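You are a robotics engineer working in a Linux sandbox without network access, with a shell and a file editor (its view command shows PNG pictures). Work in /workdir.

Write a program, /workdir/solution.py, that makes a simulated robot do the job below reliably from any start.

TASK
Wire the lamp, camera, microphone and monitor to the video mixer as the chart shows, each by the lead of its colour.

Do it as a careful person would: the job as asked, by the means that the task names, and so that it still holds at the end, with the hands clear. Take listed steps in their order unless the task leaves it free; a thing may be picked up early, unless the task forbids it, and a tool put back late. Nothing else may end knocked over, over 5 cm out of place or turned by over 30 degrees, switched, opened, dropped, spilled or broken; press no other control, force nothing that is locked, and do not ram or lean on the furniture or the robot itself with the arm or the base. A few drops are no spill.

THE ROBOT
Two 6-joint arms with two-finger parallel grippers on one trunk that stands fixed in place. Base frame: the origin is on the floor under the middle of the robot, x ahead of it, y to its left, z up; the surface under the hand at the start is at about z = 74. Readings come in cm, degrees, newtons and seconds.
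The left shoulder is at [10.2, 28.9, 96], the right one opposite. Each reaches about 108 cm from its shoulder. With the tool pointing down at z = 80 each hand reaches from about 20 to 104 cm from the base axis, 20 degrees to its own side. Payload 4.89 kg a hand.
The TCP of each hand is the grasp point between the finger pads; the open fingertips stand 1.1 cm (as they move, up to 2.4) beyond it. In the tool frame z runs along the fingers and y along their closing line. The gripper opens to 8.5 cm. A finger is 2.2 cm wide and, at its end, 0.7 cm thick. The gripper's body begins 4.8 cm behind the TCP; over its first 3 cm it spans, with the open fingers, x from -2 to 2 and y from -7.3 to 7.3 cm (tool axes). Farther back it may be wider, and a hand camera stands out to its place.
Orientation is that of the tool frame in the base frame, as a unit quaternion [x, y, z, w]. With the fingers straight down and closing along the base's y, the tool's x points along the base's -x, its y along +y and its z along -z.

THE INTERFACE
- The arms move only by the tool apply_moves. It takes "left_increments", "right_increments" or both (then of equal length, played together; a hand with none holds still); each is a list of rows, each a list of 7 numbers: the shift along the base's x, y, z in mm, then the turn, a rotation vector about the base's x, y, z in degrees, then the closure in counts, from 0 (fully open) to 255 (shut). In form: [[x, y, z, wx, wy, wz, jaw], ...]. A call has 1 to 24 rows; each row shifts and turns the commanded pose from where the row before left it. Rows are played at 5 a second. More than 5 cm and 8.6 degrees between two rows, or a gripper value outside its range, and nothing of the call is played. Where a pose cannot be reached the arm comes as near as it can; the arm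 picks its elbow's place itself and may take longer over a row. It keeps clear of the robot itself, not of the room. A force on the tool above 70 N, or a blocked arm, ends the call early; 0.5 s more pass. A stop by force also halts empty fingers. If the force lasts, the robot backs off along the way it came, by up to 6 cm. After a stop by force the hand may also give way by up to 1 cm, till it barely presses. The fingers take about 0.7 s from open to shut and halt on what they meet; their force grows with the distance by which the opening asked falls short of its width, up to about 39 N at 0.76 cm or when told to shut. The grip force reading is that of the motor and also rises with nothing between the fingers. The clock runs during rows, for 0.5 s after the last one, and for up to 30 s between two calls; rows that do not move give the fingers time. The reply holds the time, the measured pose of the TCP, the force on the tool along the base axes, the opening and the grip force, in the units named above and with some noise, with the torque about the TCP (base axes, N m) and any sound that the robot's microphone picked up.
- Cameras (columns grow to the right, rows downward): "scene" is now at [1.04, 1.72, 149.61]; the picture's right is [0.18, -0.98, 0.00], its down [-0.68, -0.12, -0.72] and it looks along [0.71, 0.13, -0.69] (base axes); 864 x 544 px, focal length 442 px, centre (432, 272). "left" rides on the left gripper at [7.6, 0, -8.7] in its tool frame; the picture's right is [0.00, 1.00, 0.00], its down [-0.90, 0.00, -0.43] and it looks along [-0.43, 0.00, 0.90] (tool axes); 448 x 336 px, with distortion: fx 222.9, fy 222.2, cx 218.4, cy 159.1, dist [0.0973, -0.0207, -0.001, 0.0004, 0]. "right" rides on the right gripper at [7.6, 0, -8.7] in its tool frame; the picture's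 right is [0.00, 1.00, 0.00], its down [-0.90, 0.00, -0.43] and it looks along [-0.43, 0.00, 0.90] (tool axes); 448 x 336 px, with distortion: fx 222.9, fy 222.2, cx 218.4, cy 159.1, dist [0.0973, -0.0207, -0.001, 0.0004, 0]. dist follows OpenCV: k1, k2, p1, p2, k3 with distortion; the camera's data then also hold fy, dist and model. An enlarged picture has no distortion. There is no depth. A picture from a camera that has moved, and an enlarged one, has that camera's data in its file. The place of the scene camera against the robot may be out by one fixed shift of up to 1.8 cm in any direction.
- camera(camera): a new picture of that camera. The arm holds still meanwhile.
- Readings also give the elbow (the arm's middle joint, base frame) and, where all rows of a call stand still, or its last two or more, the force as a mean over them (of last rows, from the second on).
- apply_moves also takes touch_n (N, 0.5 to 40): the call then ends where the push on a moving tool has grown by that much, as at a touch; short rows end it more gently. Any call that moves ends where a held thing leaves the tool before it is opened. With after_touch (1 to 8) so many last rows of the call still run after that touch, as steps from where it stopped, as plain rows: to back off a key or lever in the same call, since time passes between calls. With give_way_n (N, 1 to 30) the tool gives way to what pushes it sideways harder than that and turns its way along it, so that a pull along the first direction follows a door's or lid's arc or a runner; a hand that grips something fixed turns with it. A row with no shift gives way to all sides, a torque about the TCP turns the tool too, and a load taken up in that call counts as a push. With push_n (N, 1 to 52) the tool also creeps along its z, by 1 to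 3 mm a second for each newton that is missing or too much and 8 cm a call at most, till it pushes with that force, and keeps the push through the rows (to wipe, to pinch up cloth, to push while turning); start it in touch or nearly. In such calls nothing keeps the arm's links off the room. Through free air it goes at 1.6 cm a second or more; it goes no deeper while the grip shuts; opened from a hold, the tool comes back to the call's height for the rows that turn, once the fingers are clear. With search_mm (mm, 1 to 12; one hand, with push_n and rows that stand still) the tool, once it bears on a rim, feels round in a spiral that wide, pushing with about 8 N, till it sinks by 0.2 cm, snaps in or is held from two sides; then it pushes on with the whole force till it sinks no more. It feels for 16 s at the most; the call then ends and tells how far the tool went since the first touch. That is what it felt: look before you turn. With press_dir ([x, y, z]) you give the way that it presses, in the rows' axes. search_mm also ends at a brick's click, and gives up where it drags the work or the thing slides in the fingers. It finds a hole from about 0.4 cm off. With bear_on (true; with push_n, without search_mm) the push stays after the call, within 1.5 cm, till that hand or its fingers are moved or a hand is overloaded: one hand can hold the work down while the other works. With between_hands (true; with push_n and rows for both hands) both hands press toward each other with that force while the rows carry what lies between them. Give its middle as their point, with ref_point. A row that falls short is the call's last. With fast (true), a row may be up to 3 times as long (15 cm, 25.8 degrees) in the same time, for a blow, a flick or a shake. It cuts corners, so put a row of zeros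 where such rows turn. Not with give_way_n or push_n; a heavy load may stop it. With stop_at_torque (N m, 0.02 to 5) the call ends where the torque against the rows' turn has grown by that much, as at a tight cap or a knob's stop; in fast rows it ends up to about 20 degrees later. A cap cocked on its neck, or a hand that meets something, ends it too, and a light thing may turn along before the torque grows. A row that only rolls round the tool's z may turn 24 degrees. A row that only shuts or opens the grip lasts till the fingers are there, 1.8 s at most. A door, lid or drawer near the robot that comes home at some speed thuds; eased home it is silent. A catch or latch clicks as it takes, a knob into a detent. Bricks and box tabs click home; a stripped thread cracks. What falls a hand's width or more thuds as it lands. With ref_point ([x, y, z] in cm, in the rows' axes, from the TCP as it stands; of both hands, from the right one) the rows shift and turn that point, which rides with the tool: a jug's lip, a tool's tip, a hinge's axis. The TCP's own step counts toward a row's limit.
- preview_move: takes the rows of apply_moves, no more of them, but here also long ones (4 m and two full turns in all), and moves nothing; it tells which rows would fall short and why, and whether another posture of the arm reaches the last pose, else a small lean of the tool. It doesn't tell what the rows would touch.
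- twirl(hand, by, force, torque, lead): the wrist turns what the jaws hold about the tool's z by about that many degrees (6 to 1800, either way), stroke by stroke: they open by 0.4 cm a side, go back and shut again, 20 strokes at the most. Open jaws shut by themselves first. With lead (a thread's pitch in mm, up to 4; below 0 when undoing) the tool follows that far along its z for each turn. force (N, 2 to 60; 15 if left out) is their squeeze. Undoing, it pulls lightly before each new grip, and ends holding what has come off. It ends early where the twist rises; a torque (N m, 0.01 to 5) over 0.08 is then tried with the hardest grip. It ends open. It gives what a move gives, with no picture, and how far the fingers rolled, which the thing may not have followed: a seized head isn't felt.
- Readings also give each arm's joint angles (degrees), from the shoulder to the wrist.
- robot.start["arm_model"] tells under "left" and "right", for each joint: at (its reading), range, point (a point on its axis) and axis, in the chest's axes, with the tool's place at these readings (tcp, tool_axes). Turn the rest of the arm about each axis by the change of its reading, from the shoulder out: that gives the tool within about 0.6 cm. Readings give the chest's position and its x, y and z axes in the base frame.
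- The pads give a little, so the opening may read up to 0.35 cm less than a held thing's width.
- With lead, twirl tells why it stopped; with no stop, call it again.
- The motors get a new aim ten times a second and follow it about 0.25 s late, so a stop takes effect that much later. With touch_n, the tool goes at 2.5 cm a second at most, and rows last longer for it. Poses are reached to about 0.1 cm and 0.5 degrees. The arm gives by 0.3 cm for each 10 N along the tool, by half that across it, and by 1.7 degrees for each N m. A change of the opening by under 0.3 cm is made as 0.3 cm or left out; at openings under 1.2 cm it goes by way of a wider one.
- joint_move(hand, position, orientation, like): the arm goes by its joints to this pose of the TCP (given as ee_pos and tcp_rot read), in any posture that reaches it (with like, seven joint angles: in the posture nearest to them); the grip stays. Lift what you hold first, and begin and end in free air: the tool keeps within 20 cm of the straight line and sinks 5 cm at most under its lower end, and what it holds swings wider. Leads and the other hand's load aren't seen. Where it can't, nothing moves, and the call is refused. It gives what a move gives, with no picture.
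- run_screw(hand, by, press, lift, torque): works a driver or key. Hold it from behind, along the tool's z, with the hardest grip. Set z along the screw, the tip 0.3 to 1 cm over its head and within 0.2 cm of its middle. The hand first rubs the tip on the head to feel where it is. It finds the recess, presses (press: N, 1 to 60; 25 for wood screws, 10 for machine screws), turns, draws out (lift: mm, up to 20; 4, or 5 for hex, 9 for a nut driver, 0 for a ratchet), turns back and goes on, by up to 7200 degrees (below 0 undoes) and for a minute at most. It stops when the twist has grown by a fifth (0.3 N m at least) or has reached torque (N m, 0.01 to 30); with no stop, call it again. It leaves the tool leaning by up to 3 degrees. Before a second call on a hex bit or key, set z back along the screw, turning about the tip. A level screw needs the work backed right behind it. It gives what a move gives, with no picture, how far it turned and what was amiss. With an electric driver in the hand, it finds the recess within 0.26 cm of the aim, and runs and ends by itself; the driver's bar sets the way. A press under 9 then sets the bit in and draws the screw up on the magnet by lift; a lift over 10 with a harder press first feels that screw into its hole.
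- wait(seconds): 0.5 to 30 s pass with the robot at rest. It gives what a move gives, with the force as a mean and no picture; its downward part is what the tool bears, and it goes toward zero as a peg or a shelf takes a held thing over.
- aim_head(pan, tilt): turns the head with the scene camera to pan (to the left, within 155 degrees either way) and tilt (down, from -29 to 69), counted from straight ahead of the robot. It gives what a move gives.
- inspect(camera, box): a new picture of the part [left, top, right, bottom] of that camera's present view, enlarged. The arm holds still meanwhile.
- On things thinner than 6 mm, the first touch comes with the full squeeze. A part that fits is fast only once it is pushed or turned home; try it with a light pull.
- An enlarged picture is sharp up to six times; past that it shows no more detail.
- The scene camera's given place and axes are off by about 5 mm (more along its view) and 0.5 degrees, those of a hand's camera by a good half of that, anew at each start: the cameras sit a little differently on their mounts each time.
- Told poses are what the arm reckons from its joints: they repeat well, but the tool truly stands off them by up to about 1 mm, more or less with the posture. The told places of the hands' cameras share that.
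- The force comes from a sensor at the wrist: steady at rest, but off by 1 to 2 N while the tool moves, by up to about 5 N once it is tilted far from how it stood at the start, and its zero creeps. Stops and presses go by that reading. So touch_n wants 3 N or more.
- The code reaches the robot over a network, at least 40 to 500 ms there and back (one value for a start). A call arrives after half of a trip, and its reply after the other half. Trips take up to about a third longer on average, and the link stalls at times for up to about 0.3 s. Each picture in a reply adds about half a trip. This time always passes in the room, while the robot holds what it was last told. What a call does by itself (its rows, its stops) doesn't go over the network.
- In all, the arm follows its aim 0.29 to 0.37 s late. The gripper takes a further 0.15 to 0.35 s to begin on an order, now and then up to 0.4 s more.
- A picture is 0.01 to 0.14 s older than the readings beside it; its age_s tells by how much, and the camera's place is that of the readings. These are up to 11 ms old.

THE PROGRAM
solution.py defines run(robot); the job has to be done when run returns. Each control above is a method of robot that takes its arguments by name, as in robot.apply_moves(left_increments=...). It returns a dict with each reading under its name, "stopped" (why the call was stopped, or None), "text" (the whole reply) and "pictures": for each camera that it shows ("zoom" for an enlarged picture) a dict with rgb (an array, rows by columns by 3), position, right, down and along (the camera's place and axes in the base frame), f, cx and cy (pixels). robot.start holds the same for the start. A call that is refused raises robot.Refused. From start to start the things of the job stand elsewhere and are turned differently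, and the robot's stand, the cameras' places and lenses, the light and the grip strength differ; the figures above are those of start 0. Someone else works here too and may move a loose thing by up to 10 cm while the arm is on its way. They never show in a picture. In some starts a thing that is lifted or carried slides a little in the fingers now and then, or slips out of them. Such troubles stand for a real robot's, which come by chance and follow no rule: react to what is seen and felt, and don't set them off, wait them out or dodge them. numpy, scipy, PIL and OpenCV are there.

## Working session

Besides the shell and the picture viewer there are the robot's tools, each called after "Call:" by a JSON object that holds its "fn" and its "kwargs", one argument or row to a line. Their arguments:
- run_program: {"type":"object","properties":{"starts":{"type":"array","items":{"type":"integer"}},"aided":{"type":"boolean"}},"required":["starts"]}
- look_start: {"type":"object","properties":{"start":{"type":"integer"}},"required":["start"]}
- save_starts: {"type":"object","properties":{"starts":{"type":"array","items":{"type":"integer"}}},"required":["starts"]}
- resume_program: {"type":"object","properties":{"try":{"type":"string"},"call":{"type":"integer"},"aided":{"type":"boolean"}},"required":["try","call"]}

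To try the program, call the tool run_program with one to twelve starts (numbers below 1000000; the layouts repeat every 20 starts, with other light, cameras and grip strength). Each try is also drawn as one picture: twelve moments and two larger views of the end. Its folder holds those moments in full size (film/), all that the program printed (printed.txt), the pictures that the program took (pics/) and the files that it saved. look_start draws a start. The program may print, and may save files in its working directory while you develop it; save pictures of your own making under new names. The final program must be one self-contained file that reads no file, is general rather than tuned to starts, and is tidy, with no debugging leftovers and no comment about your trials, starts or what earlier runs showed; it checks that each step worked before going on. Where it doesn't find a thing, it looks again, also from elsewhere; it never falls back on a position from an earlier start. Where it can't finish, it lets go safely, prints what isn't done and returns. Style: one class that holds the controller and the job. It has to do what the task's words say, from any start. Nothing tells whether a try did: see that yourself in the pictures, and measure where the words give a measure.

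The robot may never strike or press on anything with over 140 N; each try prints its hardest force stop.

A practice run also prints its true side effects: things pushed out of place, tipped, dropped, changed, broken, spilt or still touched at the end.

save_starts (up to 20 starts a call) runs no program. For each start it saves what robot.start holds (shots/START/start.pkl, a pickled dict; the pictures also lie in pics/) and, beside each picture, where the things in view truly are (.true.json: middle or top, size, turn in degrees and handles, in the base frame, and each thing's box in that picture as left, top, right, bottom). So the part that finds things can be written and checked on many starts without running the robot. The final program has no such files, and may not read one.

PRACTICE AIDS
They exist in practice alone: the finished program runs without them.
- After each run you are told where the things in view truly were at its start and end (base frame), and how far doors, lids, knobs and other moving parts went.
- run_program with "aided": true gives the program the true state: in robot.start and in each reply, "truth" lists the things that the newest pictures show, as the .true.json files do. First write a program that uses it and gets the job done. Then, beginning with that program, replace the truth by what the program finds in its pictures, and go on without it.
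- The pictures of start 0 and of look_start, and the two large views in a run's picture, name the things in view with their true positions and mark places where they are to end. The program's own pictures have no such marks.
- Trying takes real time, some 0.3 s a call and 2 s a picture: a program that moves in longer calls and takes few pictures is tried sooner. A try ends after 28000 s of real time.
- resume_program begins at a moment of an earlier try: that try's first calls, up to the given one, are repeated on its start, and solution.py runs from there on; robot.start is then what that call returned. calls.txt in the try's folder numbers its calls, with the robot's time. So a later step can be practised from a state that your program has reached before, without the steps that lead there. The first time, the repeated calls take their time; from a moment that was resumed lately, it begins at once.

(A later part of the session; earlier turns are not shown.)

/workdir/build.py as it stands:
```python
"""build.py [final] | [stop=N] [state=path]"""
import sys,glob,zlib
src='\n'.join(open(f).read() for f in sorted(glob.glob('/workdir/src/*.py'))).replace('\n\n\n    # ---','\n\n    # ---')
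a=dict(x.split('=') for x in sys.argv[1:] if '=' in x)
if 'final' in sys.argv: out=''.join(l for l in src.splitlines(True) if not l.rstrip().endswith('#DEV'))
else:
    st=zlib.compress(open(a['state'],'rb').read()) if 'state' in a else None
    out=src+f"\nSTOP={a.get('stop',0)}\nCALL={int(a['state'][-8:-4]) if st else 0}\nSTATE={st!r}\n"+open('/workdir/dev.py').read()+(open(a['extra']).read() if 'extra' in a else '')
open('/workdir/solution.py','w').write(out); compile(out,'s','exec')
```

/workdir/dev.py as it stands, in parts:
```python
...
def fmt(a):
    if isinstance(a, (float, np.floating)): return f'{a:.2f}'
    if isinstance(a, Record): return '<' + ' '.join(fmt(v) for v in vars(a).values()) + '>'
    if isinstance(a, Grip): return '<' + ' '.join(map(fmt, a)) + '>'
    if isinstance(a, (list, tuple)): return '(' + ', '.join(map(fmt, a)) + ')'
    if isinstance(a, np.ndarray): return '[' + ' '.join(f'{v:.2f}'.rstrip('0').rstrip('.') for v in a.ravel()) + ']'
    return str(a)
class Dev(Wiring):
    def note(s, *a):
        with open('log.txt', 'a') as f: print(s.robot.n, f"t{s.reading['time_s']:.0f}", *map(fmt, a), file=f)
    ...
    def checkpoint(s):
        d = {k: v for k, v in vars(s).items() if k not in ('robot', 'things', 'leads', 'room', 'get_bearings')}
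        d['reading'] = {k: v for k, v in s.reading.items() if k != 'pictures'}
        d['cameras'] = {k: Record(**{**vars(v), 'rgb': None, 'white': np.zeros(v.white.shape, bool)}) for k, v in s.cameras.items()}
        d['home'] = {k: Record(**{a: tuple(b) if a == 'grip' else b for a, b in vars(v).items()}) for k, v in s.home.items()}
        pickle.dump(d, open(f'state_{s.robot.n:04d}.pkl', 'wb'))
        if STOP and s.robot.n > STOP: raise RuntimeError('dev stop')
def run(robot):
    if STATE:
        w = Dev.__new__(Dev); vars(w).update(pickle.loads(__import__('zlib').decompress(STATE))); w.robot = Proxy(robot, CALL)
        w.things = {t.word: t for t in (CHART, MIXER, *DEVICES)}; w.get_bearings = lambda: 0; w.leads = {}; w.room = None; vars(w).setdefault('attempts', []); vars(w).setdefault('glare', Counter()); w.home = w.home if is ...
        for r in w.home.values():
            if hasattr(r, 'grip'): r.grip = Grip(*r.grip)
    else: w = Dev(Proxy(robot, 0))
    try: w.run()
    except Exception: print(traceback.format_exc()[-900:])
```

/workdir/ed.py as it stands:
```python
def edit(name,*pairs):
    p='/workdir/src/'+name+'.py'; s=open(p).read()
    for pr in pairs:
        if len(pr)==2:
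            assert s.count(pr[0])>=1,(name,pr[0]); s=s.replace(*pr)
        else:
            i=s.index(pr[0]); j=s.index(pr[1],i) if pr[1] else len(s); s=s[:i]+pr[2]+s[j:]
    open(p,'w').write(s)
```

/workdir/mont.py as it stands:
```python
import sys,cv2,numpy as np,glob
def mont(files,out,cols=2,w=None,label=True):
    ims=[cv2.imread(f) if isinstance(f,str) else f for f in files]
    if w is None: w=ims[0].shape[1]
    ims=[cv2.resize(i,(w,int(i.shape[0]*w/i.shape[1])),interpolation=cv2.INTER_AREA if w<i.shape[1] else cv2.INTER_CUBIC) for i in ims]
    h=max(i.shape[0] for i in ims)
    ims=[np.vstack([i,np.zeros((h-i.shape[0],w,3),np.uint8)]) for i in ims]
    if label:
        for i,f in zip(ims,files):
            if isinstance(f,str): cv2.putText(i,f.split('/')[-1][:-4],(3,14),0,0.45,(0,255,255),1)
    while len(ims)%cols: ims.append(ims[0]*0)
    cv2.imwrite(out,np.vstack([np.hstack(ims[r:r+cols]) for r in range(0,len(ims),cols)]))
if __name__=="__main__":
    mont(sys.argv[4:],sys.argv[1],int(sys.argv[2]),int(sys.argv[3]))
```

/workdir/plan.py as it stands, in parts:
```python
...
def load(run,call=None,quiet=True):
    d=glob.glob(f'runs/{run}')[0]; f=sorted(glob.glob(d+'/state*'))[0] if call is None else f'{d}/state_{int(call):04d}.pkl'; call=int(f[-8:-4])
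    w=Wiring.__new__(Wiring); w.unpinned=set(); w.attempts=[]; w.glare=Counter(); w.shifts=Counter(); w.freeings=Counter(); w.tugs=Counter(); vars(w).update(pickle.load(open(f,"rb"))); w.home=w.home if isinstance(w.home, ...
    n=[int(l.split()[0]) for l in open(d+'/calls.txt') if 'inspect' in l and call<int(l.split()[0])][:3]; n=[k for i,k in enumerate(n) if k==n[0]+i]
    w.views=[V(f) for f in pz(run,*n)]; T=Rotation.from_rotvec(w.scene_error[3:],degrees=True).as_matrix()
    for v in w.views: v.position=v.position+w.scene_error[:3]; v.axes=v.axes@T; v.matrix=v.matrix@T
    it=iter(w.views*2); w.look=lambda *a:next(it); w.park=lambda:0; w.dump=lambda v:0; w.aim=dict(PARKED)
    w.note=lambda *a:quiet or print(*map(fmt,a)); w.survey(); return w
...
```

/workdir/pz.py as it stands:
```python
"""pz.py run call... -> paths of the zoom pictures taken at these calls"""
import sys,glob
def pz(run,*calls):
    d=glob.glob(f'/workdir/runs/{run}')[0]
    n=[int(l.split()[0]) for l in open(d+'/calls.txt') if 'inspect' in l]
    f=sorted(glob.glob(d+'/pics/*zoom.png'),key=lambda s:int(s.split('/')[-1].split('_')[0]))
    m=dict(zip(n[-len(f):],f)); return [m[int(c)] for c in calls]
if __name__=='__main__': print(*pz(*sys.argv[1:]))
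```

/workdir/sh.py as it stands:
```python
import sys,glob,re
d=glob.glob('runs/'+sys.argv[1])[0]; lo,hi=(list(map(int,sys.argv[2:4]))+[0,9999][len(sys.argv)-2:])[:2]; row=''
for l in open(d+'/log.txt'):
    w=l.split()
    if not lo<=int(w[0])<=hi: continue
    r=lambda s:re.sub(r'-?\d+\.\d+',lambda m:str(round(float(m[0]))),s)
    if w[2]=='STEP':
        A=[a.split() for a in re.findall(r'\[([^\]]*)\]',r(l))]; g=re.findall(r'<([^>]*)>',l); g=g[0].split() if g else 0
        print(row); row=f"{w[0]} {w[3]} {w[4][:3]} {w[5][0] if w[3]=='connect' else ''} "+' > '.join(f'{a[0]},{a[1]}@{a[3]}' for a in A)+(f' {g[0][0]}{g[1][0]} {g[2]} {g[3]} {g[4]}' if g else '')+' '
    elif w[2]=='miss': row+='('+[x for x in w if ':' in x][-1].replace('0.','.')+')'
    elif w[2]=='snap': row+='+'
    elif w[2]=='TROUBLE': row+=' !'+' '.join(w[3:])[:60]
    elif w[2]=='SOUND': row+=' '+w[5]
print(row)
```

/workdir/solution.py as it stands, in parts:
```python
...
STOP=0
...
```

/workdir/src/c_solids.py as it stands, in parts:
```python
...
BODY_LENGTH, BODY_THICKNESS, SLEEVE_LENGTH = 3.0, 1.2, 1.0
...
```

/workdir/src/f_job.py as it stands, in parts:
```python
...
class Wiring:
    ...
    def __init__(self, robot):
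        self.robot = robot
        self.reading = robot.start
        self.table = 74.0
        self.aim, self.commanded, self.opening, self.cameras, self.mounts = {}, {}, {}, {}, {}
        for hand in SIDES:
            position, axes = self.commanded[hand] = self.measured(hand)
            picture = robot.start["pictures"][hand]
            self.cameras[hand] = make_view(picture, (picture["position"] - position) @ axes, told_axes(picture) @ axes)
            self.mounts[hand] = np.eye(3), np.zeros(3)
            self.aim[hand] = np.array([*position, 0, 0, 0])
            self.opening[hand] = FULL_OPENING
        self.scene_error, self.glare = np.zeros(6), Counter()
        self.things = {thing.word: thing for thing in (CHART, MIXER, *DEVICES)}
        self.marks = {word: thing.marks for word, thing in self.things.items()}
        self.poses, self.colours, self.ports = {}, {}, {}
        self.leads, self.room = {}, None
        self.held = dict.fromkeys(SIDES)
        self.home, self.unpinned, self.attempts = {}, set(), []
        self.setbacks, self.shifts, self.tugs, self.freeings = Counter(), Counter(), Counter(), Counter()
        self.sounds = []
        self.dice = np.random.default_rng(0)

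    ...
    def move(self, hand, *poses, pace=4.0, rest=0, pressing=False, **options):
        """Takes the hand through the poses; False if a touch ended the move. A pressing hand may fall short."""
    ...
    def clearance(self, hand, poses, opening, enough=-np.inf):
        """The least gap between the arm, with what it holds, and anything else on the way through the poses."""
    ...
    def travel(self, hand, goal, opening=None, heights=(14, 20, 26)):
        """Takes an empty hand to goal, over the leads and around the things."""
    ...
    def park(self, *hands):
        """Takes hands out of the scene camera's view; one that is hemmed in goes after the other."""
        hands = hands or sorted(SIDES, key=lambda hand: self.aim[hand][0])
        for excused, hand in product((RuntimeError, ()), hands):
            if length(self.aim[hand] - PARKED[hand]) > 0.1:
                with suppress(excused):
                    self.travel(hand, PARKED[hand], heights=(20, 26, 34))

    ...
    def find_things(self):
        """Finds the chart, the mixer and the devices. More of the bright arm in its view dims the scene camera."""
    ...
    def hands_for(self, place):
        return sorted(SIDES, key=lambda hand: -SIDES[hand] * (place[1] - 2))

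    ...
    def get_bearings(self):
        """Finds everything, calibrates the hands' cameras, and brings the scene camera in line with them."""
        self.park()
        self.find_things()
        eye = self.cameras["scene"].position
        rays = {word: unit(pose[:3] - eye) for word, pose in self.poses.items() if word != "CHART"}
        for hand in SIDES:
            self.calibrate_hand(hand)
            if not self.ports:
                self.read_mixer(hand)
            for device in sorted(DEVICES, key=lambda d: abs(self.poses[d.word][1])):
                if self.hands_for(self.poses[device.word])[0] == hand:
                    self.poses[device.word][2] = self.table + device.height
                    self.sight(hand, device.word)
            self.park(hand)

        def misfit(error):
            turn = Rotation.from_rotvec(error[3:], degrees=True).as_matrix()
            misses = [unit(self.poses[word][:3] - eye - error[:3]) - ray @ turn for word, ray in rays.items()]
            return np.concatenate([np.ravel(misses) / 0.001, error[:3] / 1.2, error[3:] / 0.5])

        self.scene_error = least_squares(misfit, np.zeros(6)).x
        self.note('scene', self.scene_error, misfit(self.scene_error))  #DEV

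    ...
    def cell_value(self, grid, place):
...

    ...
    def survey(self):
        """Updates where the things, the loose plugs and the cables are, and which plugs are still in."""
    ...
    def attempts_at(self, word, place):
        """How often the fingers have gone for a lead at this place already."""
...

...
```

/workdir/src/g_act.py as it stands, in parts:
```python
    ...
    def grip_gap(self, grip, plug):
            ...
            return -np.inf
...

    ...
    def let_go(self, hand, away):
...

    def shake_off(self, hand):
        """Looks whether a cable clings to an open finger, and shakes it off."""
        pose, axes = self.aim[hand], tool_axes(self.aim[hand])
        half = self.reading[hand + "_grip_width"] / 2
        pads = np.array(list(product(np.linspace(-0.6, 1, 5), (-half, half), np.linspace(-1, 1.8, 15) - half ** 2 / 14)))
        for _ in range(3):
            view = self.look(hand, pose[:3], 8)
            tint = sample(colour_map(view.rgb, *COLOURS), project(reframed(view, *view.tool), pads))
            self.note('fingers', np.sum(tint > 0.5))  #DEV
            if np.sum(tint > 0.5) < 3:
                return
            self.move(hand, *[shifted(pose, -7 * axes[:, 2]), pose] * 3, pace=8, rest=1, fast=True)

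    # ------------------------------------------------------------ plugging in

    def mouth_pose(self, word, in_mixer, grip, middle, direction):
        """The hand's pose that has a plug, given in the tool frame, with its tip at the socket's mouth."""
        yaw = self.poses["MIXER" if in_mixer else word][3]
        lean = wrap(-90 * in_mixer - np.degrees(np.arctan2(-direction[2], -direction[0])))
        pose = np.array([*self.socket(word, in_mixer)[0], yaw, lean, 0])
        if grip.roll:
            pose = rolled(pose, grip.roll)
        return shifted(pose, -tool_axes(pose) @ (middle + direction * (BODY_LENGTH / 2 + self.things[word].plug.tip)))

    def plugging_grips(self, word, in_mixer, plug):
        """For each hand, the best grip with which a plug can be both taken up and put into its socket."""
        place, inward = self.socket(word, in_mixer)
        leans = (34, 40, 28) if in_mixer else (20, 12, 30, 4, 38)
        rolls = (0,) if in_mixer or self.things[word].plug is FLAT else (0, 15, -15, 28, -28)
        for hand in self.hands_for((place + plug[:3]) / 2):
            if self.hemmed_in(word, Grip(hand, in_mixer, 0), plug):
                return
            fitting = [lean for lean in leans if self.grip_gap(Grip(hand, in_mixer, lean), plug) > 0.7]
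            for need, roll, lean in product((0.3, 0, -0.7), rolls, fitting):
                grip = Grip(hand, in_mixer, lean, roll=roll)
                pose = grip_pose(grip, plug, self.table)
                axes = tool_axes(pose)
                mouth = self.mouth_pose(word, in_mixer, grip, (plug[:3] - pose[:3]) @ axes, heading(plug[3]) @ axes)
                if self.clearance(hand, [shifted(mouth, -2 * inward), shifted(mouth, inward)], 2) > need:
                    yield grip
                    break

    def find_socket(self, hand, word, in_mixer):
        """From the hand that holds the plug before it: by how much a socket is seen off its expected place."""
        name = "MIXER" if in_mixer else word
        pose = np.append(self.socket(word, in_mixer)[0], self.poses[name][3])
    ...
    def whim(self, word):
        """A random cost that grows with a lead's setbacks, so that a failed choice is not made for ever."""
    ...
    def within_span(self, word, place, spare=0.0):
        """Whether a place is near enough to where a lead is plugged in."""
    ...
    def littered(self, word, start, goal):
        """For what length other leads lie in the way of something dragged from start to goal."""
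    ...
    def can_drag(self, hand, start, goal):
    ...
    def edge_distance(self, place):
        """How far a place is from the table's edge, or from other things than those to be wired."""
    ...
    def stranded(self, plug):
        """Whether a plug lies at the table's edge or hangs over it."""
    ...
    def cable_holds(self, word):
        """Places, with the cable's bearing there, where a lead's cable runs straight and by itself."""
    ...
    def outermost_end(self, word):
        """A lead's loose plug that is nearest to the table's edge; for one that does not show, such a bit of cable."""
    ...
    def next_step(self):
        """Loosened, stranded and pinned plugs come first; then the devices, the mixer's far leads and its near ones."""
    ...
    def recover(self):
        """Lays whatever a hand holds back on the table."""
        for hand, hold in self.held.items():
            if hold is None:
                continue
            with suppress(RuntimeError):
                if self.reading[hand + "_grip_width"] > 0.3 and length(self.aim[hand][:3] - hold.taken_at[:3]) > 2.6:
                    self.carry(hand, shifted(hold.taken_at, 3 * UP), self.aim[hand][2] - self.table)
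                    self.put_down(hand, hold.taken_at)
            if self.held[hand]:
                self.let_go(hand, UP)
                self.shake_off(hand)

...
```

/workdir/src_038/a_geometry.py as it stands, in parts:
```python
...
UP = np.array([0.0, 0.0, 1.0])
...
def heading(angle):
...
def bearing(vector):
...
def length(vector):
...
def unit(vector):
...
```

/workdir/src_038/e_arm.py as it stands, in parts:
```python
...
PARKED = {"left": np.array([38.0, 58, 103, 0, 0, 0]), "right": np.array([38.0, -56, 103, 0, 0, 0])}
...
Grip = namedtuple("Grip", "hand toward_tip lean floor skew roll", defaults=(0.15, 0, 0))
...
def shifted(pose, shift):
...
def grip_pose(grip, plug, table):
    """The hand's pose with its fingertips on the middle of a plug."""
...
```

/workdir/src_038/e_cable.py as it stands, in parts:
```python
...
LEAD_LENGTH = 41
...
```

```bash
cd /workdir && grep -E "^(1[5-8]|2[4-7]|3[2-4])[0-9] .* (sight|pick|held|slide|socket)" runs/038_start418/log.txt | cut -c1-150;  python mont.py my/a.png 4 300 $(python pz.py 038_start418 $(grep -E "^(1[5-8]|2[4-7]|3[2-4])[0-9] .* (sight|held|slide|socket)" runs/038_start418/log.txt | cut -d' ' -f1)); awk '($1>=178&&$1<=187)||($1>=266&&$1<=272)' runs/038_start418/moves.txt | cut -c1-125
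```

```text
160 t334 sight MIC [77.76 -11.11 76.88 0] [-0.36 0.12 0 -0.76] 0.88
165 t343 pick MIC <left False 12 0.15 0 0> [-0.38 -0.07 0 0.55 0] propped [-0.02 -0.02 -0.03 0.21 0.87] 0.00 0.47
171 t354 held 1.19 [-0.04 -0.01 0 0 0] 0.25 [-0.05 0 2.18] [1.1 -0.2 0.3]
174 t362 slide [-0.32 0 -0.34 0 0] 0.32
176 t363 socket MIC False [0 0 -0.04] 0.71
249 t500 sight MIC [78.19 -10.98 76.88 0.1] [0.16 -0.08 0 0.1] 0.87
253 t507 pick MIC <right False 20 0.15 0 0> [-0.26 -0.4 0 -0.18 0] propped [-0.01 -0.01 -0.01 -0.1 -0.23] 0.00 0.44
259 t516 held 1.19 [-0.05 -0.05 0 0 0] 0.36 [0.01 -0 2.34] [-0.7 -0.2 1.9]
262 t523 slide [-0.01 0 -0.02 0 0] 0.33
264 t524 socket MIC False [0 0 0] 0.82
323 t637 sight MIC [77.11 -11.02 76.88 0.28] [-0.11 -0.07 0 0.17] 0.88
328 t647 pick MIC <right False 20 0.15 0 0> [-0.39 -0.3 0 0.28 0] propped [0.06 -0.01 0.08 -0.18 0.65] 0.00 0.45
334 t656 held 1.19 [-0.11 0.03 0 0 0] 0.36 [-0.09 -0 2.41] [-0.1 -0.1 -1.6]
337 t664 slide [0.01 0 0.02 0 0] 0.37
339 t665 socket MIC False [0 0 0.08] 0.79
178 l [74.3 -11.1 79.3 0 12.1 0] dev [-0.02 -0.08 -0.01] [0.2 0.3 -0.3] F [1 0 0]
179 l [75.2 -11.1 79.3 0 12.1 0] dev [-0.17 0 -0.29] [0.1 0.6 -0.1] F [-4 0 -3]
180 l [75.4 -11.1 79.2 0 12.1 0] dev [-0.19 -0.01 -0.19] [0.1 0.6 -0.1] F [-4 0 -2]
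181 l [75.6 -11.1 79.1 0 12.1 0] dev [-0.13 -0.01 -0.06] [0.1 0.5 -0.1] F [-5 0 -1]
182 l [75.8 -11.1 78.9 0 12.1 0] dev [-0.32 -0.01 0.07] [0.2 0.5 0] F [-12 2 4]
183 l [76 -11.1 78.8 0 12.1 0] dev [-0.48 -0.05 0.23] [0.2 0.7 0] F [-17 3 6]
184 l [76.3 -11.1 78.7 0 12.1 0] dev [-0.61 -0.11 0.32] [0.1 0.7 -0.1] F [-20 2 7]
185 l [76.5 -11 78.6 0 12.1 0] dev [-0.35 -0.11 0.27] [0.1 0.6 -0.1] F [-12 -0 7]
186 l [76.7 -11.1 78.6 0 12.1 0] dev [-0.39 -0.08 0.31] [0 0.6 -0.1] F [-14 0 8]
187 l [76.9 -11.1 78.5 0 12.1 0] dev [-0.37 -0.07 0.33] [0 0.7 -0.1] F [-12 -0 6]
266 r [74.1 -11 79.1 0.1 19.8 0] dev [0.02 0.01 0.05] [-0.3 0.2 -0.2] F [-0 0 1]
267 r [75 -11 79.1 0.1 19.8 0] dev [-0.18 -0.05 -0.07] [0.1 0.1 0.4] F [-5 -1 1]
268 r [75.2 -11 79 0.1 19.8 0] dev [-0.15 -0.01 0.01] [0.2 -0.2 0.3] F [-6 -2 4]
269 r [75.5 -11.1 78.9 0.1 19.8 0] dev [-0.3 0.01 0.11] [0.3 0.1 0.4] F [-10 -0 5]
270 r [75.7 -11.1 78.8 0.1 19.8 0] dev [-0.36 0.06 0.19] [0.3 0.2 0.4] F [-14 -1 7]
271 r [75.9 -11.1 78.7 0.1 19.8 0] dev [-0.4 0.09 0.22] [0.2 0.2 0.5] F [-14 1 8]
272 r [76.1 -11.1 78.6 0.1 19.8 0] dev [-0.44 0.09 0.24] [0.2 0.2 0.5] F [-15 0 9]
```

View /workdir/my/a.png

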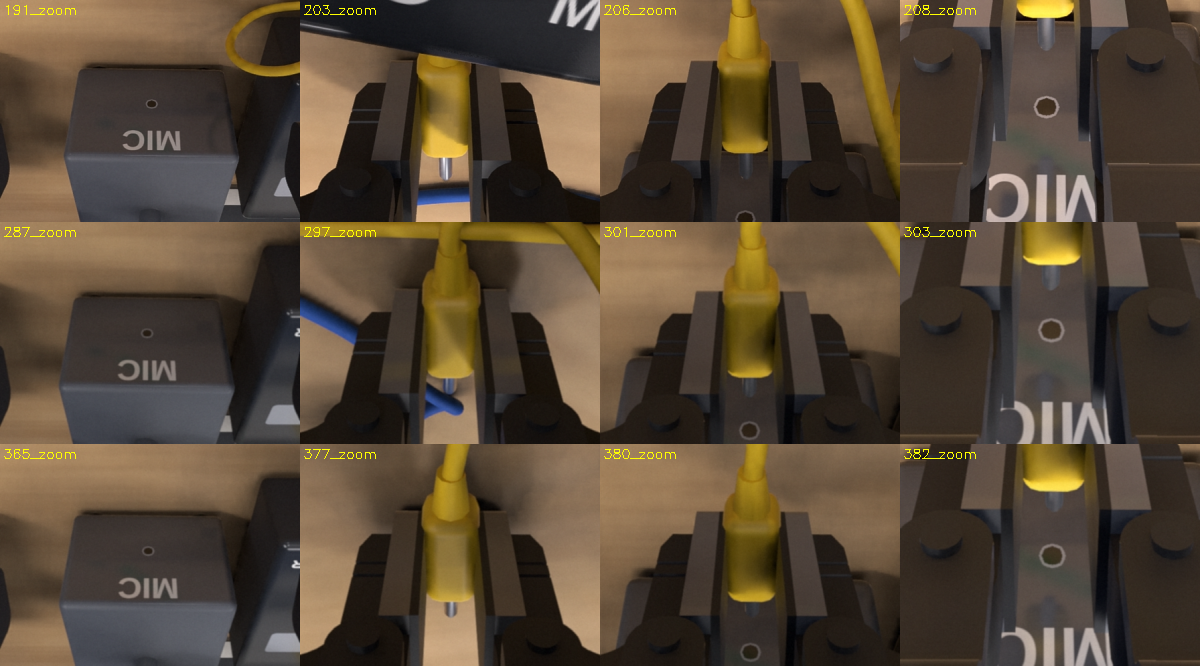

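```bash
cd /workdir && ls runs/038_start404/state* | head -3; python plan.py 038_start404:72 2>&1 | tail -1; python build.py state=runs/038_start414/state_0239.pkl stop=300
```

```text
runs/038_start404/state_0030.pkl
runs/038_start404/state_0072.pkl
runs/038_start404/state_0088.pkl
038_start404:72 4.0 connect (LAMP, False, [61.92 47.88 74.63 186.09 0], <left False 20 0.15 0 0>) [] []
```

Call:
{"fn": "resume_program", "kwargs": {
  "try": "038_start414",
  "call": 239
}}

```text
start 414: the program ran to its end; ended at 673 s after 73 calls; force stops 0; side effects: none; picture: runs/040_start414/film.png
truly, at the start (base frame, cm): red lead middle [72.0, 41.3, 74.3]; red plug middle [59.8, 43.8, 74.6], turned -67.0 degrees; red plug middle [65.3, 30.9, 74.6], turned -67.0 degrees; blue lead middle [73.7, 15.3, 74.4]; blue plug middle [68.3, 21.4, 74.6], turned -88.0 degrees; blue plug middle [68.9, 7.4, 74.6], turned -88.0 degrees; yellow lead middle [74.2, -5.7, 74.4]; yellow plug middle [65.5, -14.3, 74.6], turned -102.0 degrees; yellow plug middle [68.3, -0.6, 74.6], turned -102.0 degrees; green lead middle [76.7, -27.0, 74.3]; green plug middle [65.8, -32.8, 74.6], turned -96.0 degrees; green plug middle [67.3, -18.9, 74.6], turned -96.0 degrees; field monitor middle [82.0, -24.7, 83.1], turned -92.0 degrees; video camera middle [79.6, 23.6, 82.0], turned -86.0 degrees; desk microphone middle [85.7, -11.3, 84.0], turned -91.0 degrees
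truly, at the end (base frame, cm): red lead middle [72.4, 42.2, 74.8]; red plug middle [59.8, 43.8, 74.6], turned -67.0 degrees; red plug middle [76.0, 36.4, 77.1], turned 97.0 degrees; blue lead middle [59.8, 29.6, 75.2]; blue plug middle [49.0, 32.1, 65.1], turned -83.0 degrees; blue plug middle [72.0, 23.1, 77.0], turned 93.0 degrees; yellow lead middle [65.9, -15.1, 75.0]; yellow plug middle [56.3, -6.4, 74.6], turned 166.0 degrees; yellow plug middle [78.8, -11.2, 77.0], turned 90.0 degrees; green lead middle [65.1, -20.6, 75.1]; green plug middle [58.6, -23.6, 74.6], turned -72.0 degrees; green plug middle [74.9, -24.4, 77.0], turned 88.0 degrees; video camera middle [79.6, 23.6, 82.0], turned -86.0 degrees; video lamp middle [83.2, 37.2, 84.3], turned -84.0 degrees; video mixer middle [82.5, 5.5, 76.4], turned -90.0 degrees; red tape gun middle [72.4, 60.4, 76.9], turned 10.0 degrees
truly, parts that move: brown carton right bottom flap turns from 90 (shut) to 0 (open) degrees: -0 at the start, -0 to -0 on the way, -0 at the end
Stopped: dev stop
Not plugged in: LAMP lead at the mixer, CAMERA lead at the mixer, MIC lead at the mixer, MONITOR lead at the mixer
```

```bash
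cd /workdir && python sh.py 040_start414; awk '$1>=243&&$1<=256' runs/040_start414/moves.txt | cut -c1-190; python mont.py my/a.png 3 500 runs/040_start414/sv*
```

```text
243 tug CAM  52,24@7 > 61,25@7 
257 tug CAM  54,25@4 > 68,32@4 
272 tug CAM  53,32@-15 > 62,31@-15 
286 tug CAM  56,31@-10 > 72,34@-10 
302 tug CAM  58,32@-8 > 67,30@-8 
244 l [51.8 23.7 80.4 6.9 0 0] dev [-0.02 0.02 -0.08] [0.1 0.4 0.1] F [0 1 1]
245 l [51.8 23.7 76.4 6.9 0 0] dev [0.04 0 0.04] [0.1 -0.2 0.1] F [0 0 0]
246 l [51.8 23.7 76.4 6.9 0 0] dev [-0.03 -0.01 -0.03] [0.1 -0.2 0.1] F [-0 0 -0]
247 l [51.8 23.7 78.2 6.9 0 0] dev [0 0.02 0.01] [-0.5 0.2 0.1] F [-1 0 -1]
248 l [60.8 24.6 78.2 6.9 0 0] dev [-0.04 -0.01 0.01] [0 -0.1 -0.4] F [-1 -0 -1]
249 l [60.8 24.6 77.4 6.9 0 0] dev [-0.02 -0 -0.04] [0 -0.1 0.1] F [-1 0 0]
250 l [60.8 24.6 76.5 6.9 0 0] dev [0.07 -0.02 -0.01] [-0 0.3 0.1] F [-0 0 1]
251 l [60.8 24.6 76.5 6.9 0 0] dev [-0.05 -0.02 -0.02] [0 -0.1 0.1] F [0 0 0]
252 l [60.8 24.6 81.5 6.9 0 0] dev [0.03 0.04 0.06] [0 -0.1 0.1] F [-1 1 -1]
254 l [38 58 103 0 0 0] dev [-0.07 -0.02 -0.03] [0.2 0.3 -0.3] F [0 0 1]
```

View /workdir/my/a.png

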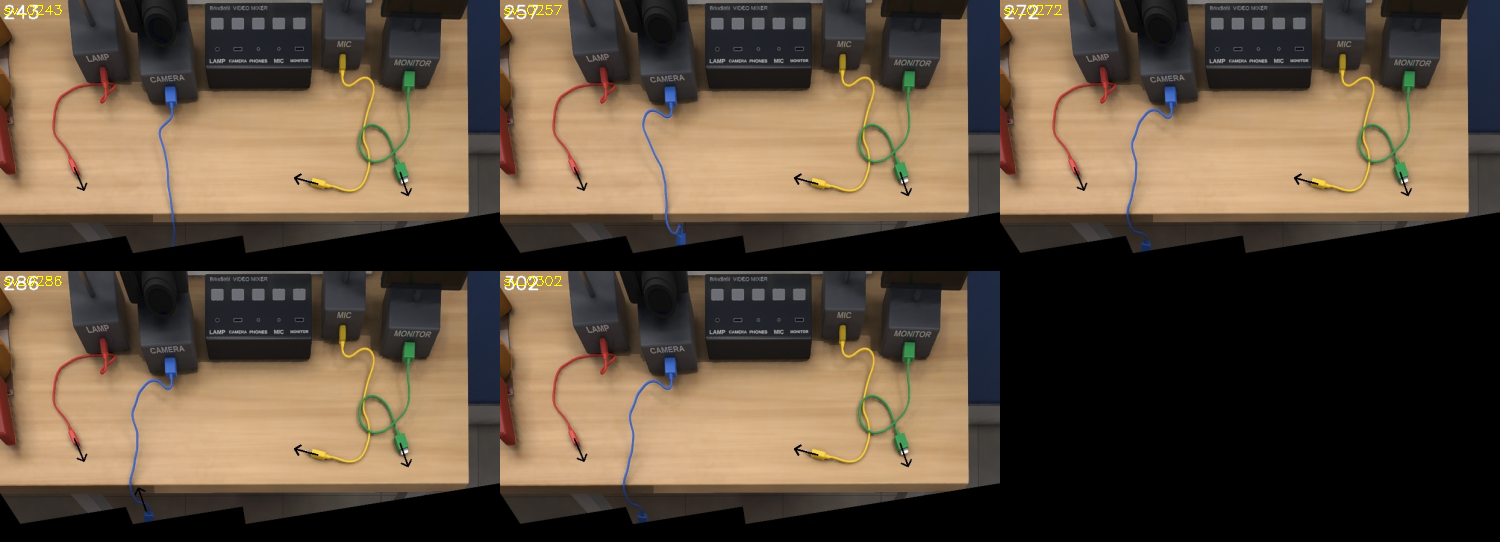

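```bash
cd /workdir && python - <<'E'
from ed import edit
edit('g_act',
("    def can_drag(self","        rest = shifted",'''    def can_drag(self, hand, start, goal, lift=DRAG_LIFT):
        way = [shifted(start, self.DRAG_LIFT * UP), shifted(goal, lift * UP), goal]
        return abs(start[3] - goal[3]) < 200 and self.clearance(hand, way, 2, 0.1) > 0.1

    def drag(self, hand, goal, lift=DRAG_LIFT, topple=False):
        """Draws what the hand holds to goal, over the other leads, or as far as it follows lightly."""
        self.move(hand, shifted(self.aim[hand], self.DRAG_LIFT * UP), pace=1.0)
        self.move(hand, shifted(goal, lift * UP), pace=1.5, touch_n=4.5)
'''),
("    def plan_tugs(self","        self.tugs[word] += 1",'''    def overhang(self, word):
        """How much of a lead's length does not show on the table."""
        shown = np.uint8((self.leads[word].map > 0.4) & (self.room > 0))
        rims, _ = cv2.findContours(shown, cv2.RETR_LIST, cv2.CHAIN_APPROX_TC89_KCOS)
        return max(0, LEAD_LENGTH + BODY_LENGTH - sum(cv2.arcLength(rim, True) for rim in rims) / 2)

    def plan_tugs(self, word, only_stranded=False):
        """The best way, if any, to fetch a stranded, hidden or hemmed in plug by its cable, with its cost."""
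        end, options = self.outermost_end(word), []
        if self.tugs[word] >= 5 or end is None or (only_stranded and not self.stranded(end)):
            return []
        hanging = 0 if self.edge_distance(end) else self.overhang(word)
        for hold, distance, turn in product(self.cable_holds(word), (6, 9, 12, 15, 18), range(-75, 76, 25)):
            slack = length(hold[:3] - end) + hanging
            spot = shifted(hold, distance * heading(bearing(hold[:3] - end) + turn))
            inland = (spot[:3] - end) @ unit(hold[:3] - end)
            trailing = spot[:3] - (slack + 2) * unit(spot[:3] - end)
            gain = inland - slack if hanging else self.cell_value(self.room, trailing)
            lift = np.sqrt(np.clip(((slack + 8) ** 2 - inland ** 2) * bool(hanging), self.DRAG_LIFT ** 2, 17 ** 2))
            if self.cell_value(self.room, spot) > 3 and self.within_span(word, spot, min(slack, 18)):
                cost = (0.2 * slack + 0.05 * distance + 0.01 * abs(turn) + 0.1 * self.littered(word, hold, spot)
                        + 2 * self.attempts_at(word, hold) - min(gain, 6))
                options.append((cost + 0.3 * self.whim(word), hold, spot, lift))
        for cost, hold, spot, lift in sorted(options, key=lambda option: option[0]):
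            for hand, lean in product(self.hands_for(hold), (0, 20, -20)):
                grip = Grip(hand, False, lean, 0.1)
                start, goal = (grip_pose(grip, place, self.table) for place in (hold, spot))
                if self.grip_gap(grip, hold) > 0.5 and self.can_drag(hand, start, goal, lift):
                    return [(cost + 30, partial(self.tug, word, hand, start, goal, lift))]
        return []

    def tug(self, word, hand, start, goal, lift):
        """Draws a plug in by its cable, rising by lift so that a hanging one comes right up onto the table."""
'''),
("        self.drag(hand, goal)\n","        self.drag(hand, goal, lift)\n"))
E
python plan.py 040_start414:239 040_start414:282; python build.py state=runs/038_start414/state_0239.pkl stop=290
```

```text
040_start414:239 0.1 tug (CAMERA, left, [51.76 23.71 76.45 6.84 0 0], [60.72 24.55 76.45 6.84 0 0], 1.80) [] []
040_start414:282 0.1 tug (CAMERA, left, [55.87 31.23 76.45 -10.01 0 0], [70.51 34.49 76.45 -10.01 0 0], 1.80) [] []
```

Call:
{"fn": "resume_program", "kwargs": {
  "try": "038_start414",
  "call": 239
}}

```text
start 414: the program ran to its end; ended at 671 s after 73 calls; force stops 0; side effects: none; picture: runs/041_start414/film.png
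truly, at the start (base frame, cm): red lead middle [72.0, 41.3, 74.3]; red plug middle [59.8, 43.8, 74.6], turned -67.0 degrees; red plug middle [65.3, 30.9, 74.6], turned -67.0 degrees; blue lead middle [73.7, 15.3, 74.4]; blue plug middle [68.3, 21.4, 74.6], turned -88.0 degrees; blue plug middle [68.9, 7.4, 74.6], turned -88.0 degrees; yellow lead middle [74.2, -5.7, 74.4]; yellow plug middle [65.5, -14.3, 74.6], turned -102.0 degrees; yellow plug middle [68.3, -0.6, 74.6], turned -102.0 degrees; green lead middle [76.7, -27.0, 74.3]; green plug middle [65.8, -32.8, 74.6], turned -96.0 degrees; green plug middle [67.3, -18.9, 74.6], turned -96.0 degrees; field monitor middle [82.0, -24.7, 83.1], turned -92.0 degrees; video camera middle [79.6, 23.6, 82.0], turned -86.0 degrees; desk microphone middle [85.7, -11.3, 84.0], turned -91.0 degrees
truly, at the end (base frame, cm): red lead middle [72.4, 42.2, 74.8]; red plug middle [59.8, 43.8, 74.6], turned -67.0 degrees; red plug middle [76.0, 36.4, 77.1], turned 97.0 degrees; blue lead middle [69.1, 33.8, 76.5]; blue plug middle [58.3, 35.8, 74.7], turned -82.0 degrees; blue plug middle [72.0, 23.1, 77.0], turned 92.0 degrees; yellow lead middle [66.0, -15.2, 75.1]; yellow plug middle [78.8, -11.2, 77.0], turned 90.0 degrees; green lead middle [73.6, -10.9, 82.4]; green plug middle [79.6, -2.5, 80.4], turned -90.0 degrees; video mixer middle [82.5, 5.5, 76.4], turned -90.0 degrees; desk microphone middle [85.7, -11.3, 84.0], turned -91.0 degrees; field monitor middle [82.0, -24.7, 83.0], turned -92.0 degrees; video camera middle [79.6, 23.6, 82.0], turned -86.0 degrees; wiring chart middle [103.3, 3.2, 87.3], turned -90.0 degrees; video lamp middle [83.2, 37.2, 84.3], turned -84.0 degrees
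truly, parts that move: brown carton back wall turns from 90 (shut) to 0 (open) degrees: 178 at the start, 178 to 178 on the way, 178 at the end
Stopped: dev stop
Not plugged in: LAMP lead at the mixer, CAMERA lead at the mixer, MIC lead at the mixer
```

```bash
cd /workdir && grep -E "STEP|cable" runs/041_start414/log.txt | cut -c1-150; python - <<'E'
from plan import *
for a in (('040_start414',239),('040_start414',282)):
    w=load(*a); e=w.outermost_end('CAMERA'); print(e,w.edge_distance(e),w.cell_value(w.room,e),[(k,round(w.overhang(k),1)) for k in w.leads])
E
```

```text
243 t521 STEP tug CAMERA left [51.85 23.71 76.45 6.86 0 0] [63.69 25.65 76.45 6.86 0 0] 1.80
246 t533 cable 0.23
257 t552 STEP tug CAMERA left [52.84 27.52 76.45 -0.01 0 0] [66.45 33.82 76.45 -0.01 0 0] 1.80
260 t565 cable 0.23
271 t585 STEP tug CAMERA left [53.26 31.74 76.45 -6.39 0 0] [69.16 40.17 76.45 -6.39 0 0] 1.80
274 t597 cable 0.23
285 t618 STEP connect MONITOR True [58.84 -23.79 74.55 199 0] <right True 34 0.15 0 0>
[48.25 23.38 73.95] 0.0 0.0 [('LAMP', 0), ('CAMERA', 0), ('MIC', 0), ('MONITOR', 0)]
[43.74 28.53 74.55] 0.0 0.0 [('LAMP', 0), ('CAMERA', 0), ('MIC', 0), ('MONITOR', 0)]
```

```bash
cd /workdir && python - <<'E'
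from ed import edit
edit('g_act',("sum(cv2.arcLength(rim, True) for rim in rims) / 2)","sum(cv2.arcLength(rim, True) for rim in rims) * self.GRID_CELL / 2)"))
from plan import *
for a in (('040_start414',239),('040_start414',282)):
    w=load(*a); print([(k,round(w.overhang(k),1)) for k in w.leads],fmt(w.next_step().args))
E
python build.py state=runs/038_start414/state_0239.pkl stop=250
```

```text
[('LAMP', 6.2), ('CAMERA', 13.0), ('MIC', 0), ('MONITOR', 0)] (CAMERA, left, [51.76 23.71 76.45 6.84 0 0], [67.29 32.81 76.45 6.84 0 0], 14.50)
[('LAMP', 6.4), ('CAMERA', 8.0), ('MIC', 0), ('MONITOR', 0)] (CAMERA, left, [55.87 31.23 76.45 -10.01 0 0], [70.51 34.49 76.45 -10.01 0 0], 7.47)
```

Call:
{"fn": "resume_program", "kwargs": {
  "try": "038_start414",
  "call": 239
}}

```text
start 414: the program ran to its end; ended at 554 s after 14 calls; force stops 0; side effects: fk blue lead is still touched; picture: runs/042_start414/film.png
truly, at the start (base frame, cm): red lead middle [72.0, 41.3, 74.3]; red plug middle [59.8, 43.8, 74.6], turned -67.0 degrees; red plug middle [65.3, 30.9, 74.6], turned -67.0 degrees; blue lead middle [73.7, 15.3, 74.4]; blue plug middle [68.3, 21.4, 74.6], turned -88.0 degrees; blue plug middle [68.9, 7.4, 74.6], turned -88.0 degrees; yellow lead middle [74.2, -5.7, 74.4]; yellow plug middle [65.5, -14.3, 74.6], turned -102.0 degrees; yellow plug middle [68.3, -0.6, 74.6], turned -102.0 degrees; green lead middle [76.7, -27.0, 74.3]; green plug middle [65.8, -32.8, 74.6], turned -96.0 degrees; green plug middle [67.3, -18.9, 74.6], turned -96.0 degrees; field monitor middle [82.0, -24.7, 83.1], turned -92.0 degrees; video camera middle [79.6, 23.6, 82.0], turned -86.0 degrees; desk microphone middle [85.7, -11.3, 84.0], turned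 -91.0 degrees
truly, at the end (base frame, cm): red lead middle [72.4, 42.2, 74.8]; red plug middle [59.8, 43.8, 74.6], turned -67.0 degrees; red plug middle [76.0, 36.4, 77.1], turned 97.0 degrees; blue lead middle [65.1, 30.8, 77.3]; blue plug middle [55.9, 27.3, 74.9], turned -65.0 degrees; blue plug middle [72.0, 23.1, 77.1], turned 95.0 degrees; yellow lead middle [65.9, -15.1, 75.0]; yellow plug middle [56.3, -6.4, 74.6], turned 166.0 degrees; yellow plug middle [78.8, -11.2, 77.0], turned 90.0 degrees; green lead middle [65.1, -20.6, 75.1]; green plug middle [58.6, -23.6, 74.6], turned -72.0 degrees; green plug middle [74.9, -24.4, 77.0], turned 88.0 degrees; video lamp middle [83.2, 37.2, 84.3], turned -84.0 degrees; video camera middle [79.6, 23.6, 82.0], turned -86.0 degrees; red tape gun middle [72.4, 60.4, 76.9], turned 10.0 degrees; video mixer middle [82.5, 5.5, 76.4], turned -90.0 degrees
Stopped: dev stop
Not plugged in: LAMP lead at the mixer, CAMERA lead at the mixer, MIC lead at the mixer, MONITOR lead at the mixer
```

```bash
cd /workdir && python - <<'E'
from ed import edit
edit('g_act',
("            if self.held[hand]:\n                self.let_go","def run(robot)",'''            for _ in range(3):
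                with suppress(RuntimeError):
                    if self.held[hand]:
                        self.move(hand, shifted(self.aim[hand], 0.3 * UP))
                        self.let_go(hand, UP)
                        self.shake_off(hand)

    def work(self):
        for _ in range(self.MOST_STEPS):
            word = None
            try:
                if not self.oriented:
                    self.get_bearings()
                if self.checkpoint(): return  #DEV
                self.survey()
                action = self.next_step()
                if action is None:
                    return
                self.note('STEP', action.func.__name__, *action.args)  #DEV
                word = action.args[0]
                action()
            except RuntimeError as trouble:
                print(f"Setback with the {word} lead: {trouble}" if word else f"Setback: {trouble}")
                self.note('TROUBLE', trouble)  #DEV
                self.setbacks[word] += 1
                self.recover()
                if self.setbacks[None] > 3:
                    return

    def run(self):
        try:
            self.work()
        except self.robot.Refused as refusal:
            print(f"Stopped: {refusal}")
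            self.recover()
        with suppress(RuntimeError):
            self.park()
        missing = [f"{device.word} lead at the {'mixer' if in_mixer else 'device'}"
                   for device in DEVICES for in_mixer in (False, True) if (device.word, in_mixer) not in self.home]
        print("Not plugged in: " + ", ".join(missing) if missing else "All four leads are plugged in.")


'''))
edit('f_job',
("        self.scene_error, self.glare = np.zeros(6), Counter()\n","        self.oriented, self.scene_error, self.glare = False, np.zeros(6), Counter()\n"),
("        self.park()\n        self.find_things()\n","        self.park()\n        self.poses, self.colours, self.ports = {}, {}, {}\n        self.find_things()\n"),
("        self.scene_error = least_squares(misfit, np.zeros(6)).x\n","        self.oriented, self.scene_error = True, least_squares(misfit, np.zeros(6)).x\n"),
("        for excused, hand in product((RuntimeError, ()), hands):","    # ---",'''        for attempt, hand in product(range(4), hands):
            if length(self.aim[hand] - PARKED[hand]) > 0.1:
                with suppress(RuntimeError if attempt < 3 else ()):
                    if attempt > 1:
                        self.move(hand, shifted(self.aim[hand], (-2, 0, 3)), pace=1.0, touch_n=8)
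                    self.travel(hand, PARKED[hand], heights=(20, 26, 34))

'''))
s=open('dev.py').read()
s=s.replace("        if STOP and s.robot.n > STOP: raise RuntimeError('dev stop')","        return STOP and s.robot.n > STOP").replace("w.get_bearings = lambda: 0;","w.oriented = True;")
open('dev.py','w').write(s)
E
python build.py state=runs/038_start404/state_0072.pkl stop=230
```

```text
(no output)
```

Call:
{"fn": "resume_program", "kwargs": {
  "try": "038_start404",
  "call": 72
}}

```text
start 404: the program ran to its end; ended at 525 s after 186 calls; force stops 0; side effects: none; picture: runs/043_start404/film.png
truly, at the start (base frame, cm): red lead middle [72.8, 41.9, 74.3]; red plug middle [61.9, 47.8, 74.6], turned -84.0 degrees; red plug middle [63.4, 33.9, 74.6], turned -84.0 degrees; blue lead middle [76.8, 14.9, 74.3]; blue plug middle [66.7, 22.1, 74.6], turned -91.0 degrees; blue plug middle [66.5, 8.1, 74.6], turned -91.0 degrees; yellow lead middle [73.3, 2.9, 74.4]; yellow plug middle [66.6, 0.7, 74.6], turned -89.0 degrees; yellow plug middle [66.2, 14.7, 74.6], turned -89.0 degrees; green lead middle [75.5, -23.2, 74.5]; green plug middle [71.3, -28.4, 74.6], turned -88.0 degrees; green plug middle [70.8, -14.4, 74.6], turned -88.0 degrees; video camera middle [82.1, 23.5, 82.1], turned -87.0 degrees; video lamp middle [85.4, 36.7, 84.2], turned -90.0 degrees; field monitor middle [81.5, -24.0, 83.0], turned -90.0 degrees; desk microphone middle [81.7, -11.5, 84.0], turned -94.0 degrees
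truly, at the end (base frame, cm): red lead middle [74.8, 33.4, 75.0]; red plug middle [78.4, 36.7, 77.0], turned 91.0 degrees; red plug middle [63.4, 33.4, 74.6], turned -118.0 degrees; blue lead middle [69.0, 19.1, 75.8]; blue plug middle [68.9, 24.2, 74.7], turned -6.0 degrees; blue plug middle [74.5, 23.2, 77.0], turned 92.0 degrees; yellow lead middle [64.4, -18.2, 74.9]; yellow plug middle [56.6, -28.7, 74.6], turned -28.0 degrees; yellow plug middle [74.9, -11.1, 77.0], turned 87.0 degrees; green lead middle [72.0, -31.9, 75.1]; green plug middle [70.5, -36.5, 74.6], turned -60.0 degrees; green plug middle [74.4, -24.0, 77.0], turned 90.0 degrees; brown carton right bottom flap middle [61.5, 81.5, 74.6], turned to -0.0 degrees (shut 90.0, open 0.0)
truly, parts that move: brown carton right bottom flap turns from 90 (shut) to 0 (open) degrees: -0 at the start, -0 to -0 on the way, -0 at the end; brown carton right wall turns from 90 (shut) to 0 (open) degrees: 2 at the start, 2 to 2 on the way, 2 at the end
Not plugged in: LAMP lead at the mixer, CAMERA lead at the mixer, MIC lead at the mixer, MONITOR lead at the mixer
```

```bash
cd /workdir && python sh.py 043_start404; python mont.py my/a.png 3 500 runs/043_start404/sv*
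```

```text
77 connect LAM F 62,48@186 lF 20 0.15 0 +
108 shift MIC  67,1@182 > 55,-19@60 rT 0 0.20 0 
128 shift MIC  55,-17@268 > 58,-31@100 rT 0 0.20 0 
148 connect MIC F 60,6@129 rF 20 0.15 0 +
179 connect CAM F 53,5@171 lF 20 0.15 0 +
210 shift MON  71,-14@182 > 65,-14@0 rT -20 0.20 0 
230 connect MON F 66,-14@178 rF 12 0.15 0 +
```

View /workdir/my/a.png

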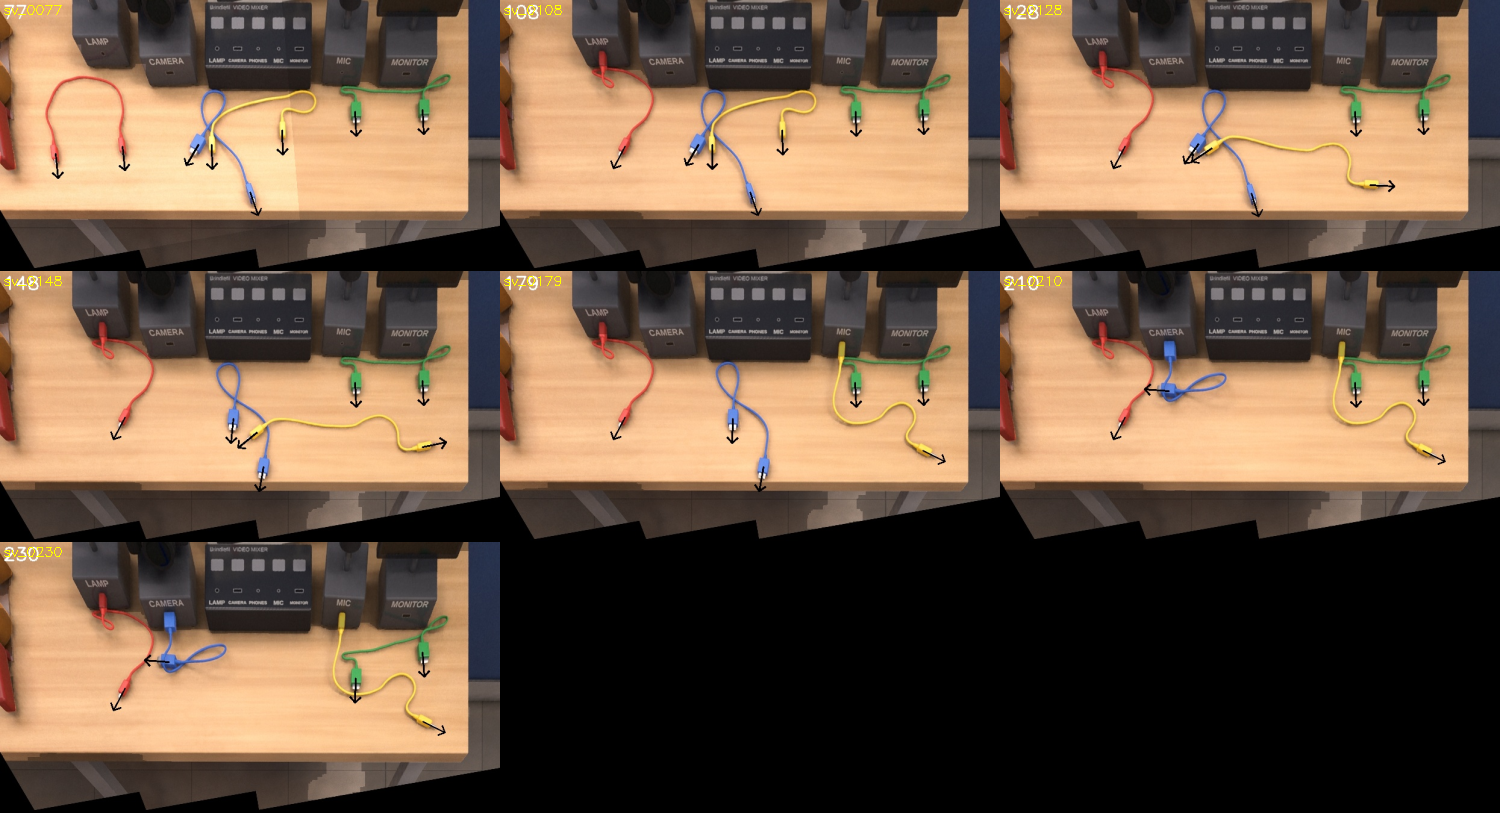

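```bash
cd /workdir && python build.py
```

```text
(no output)
```

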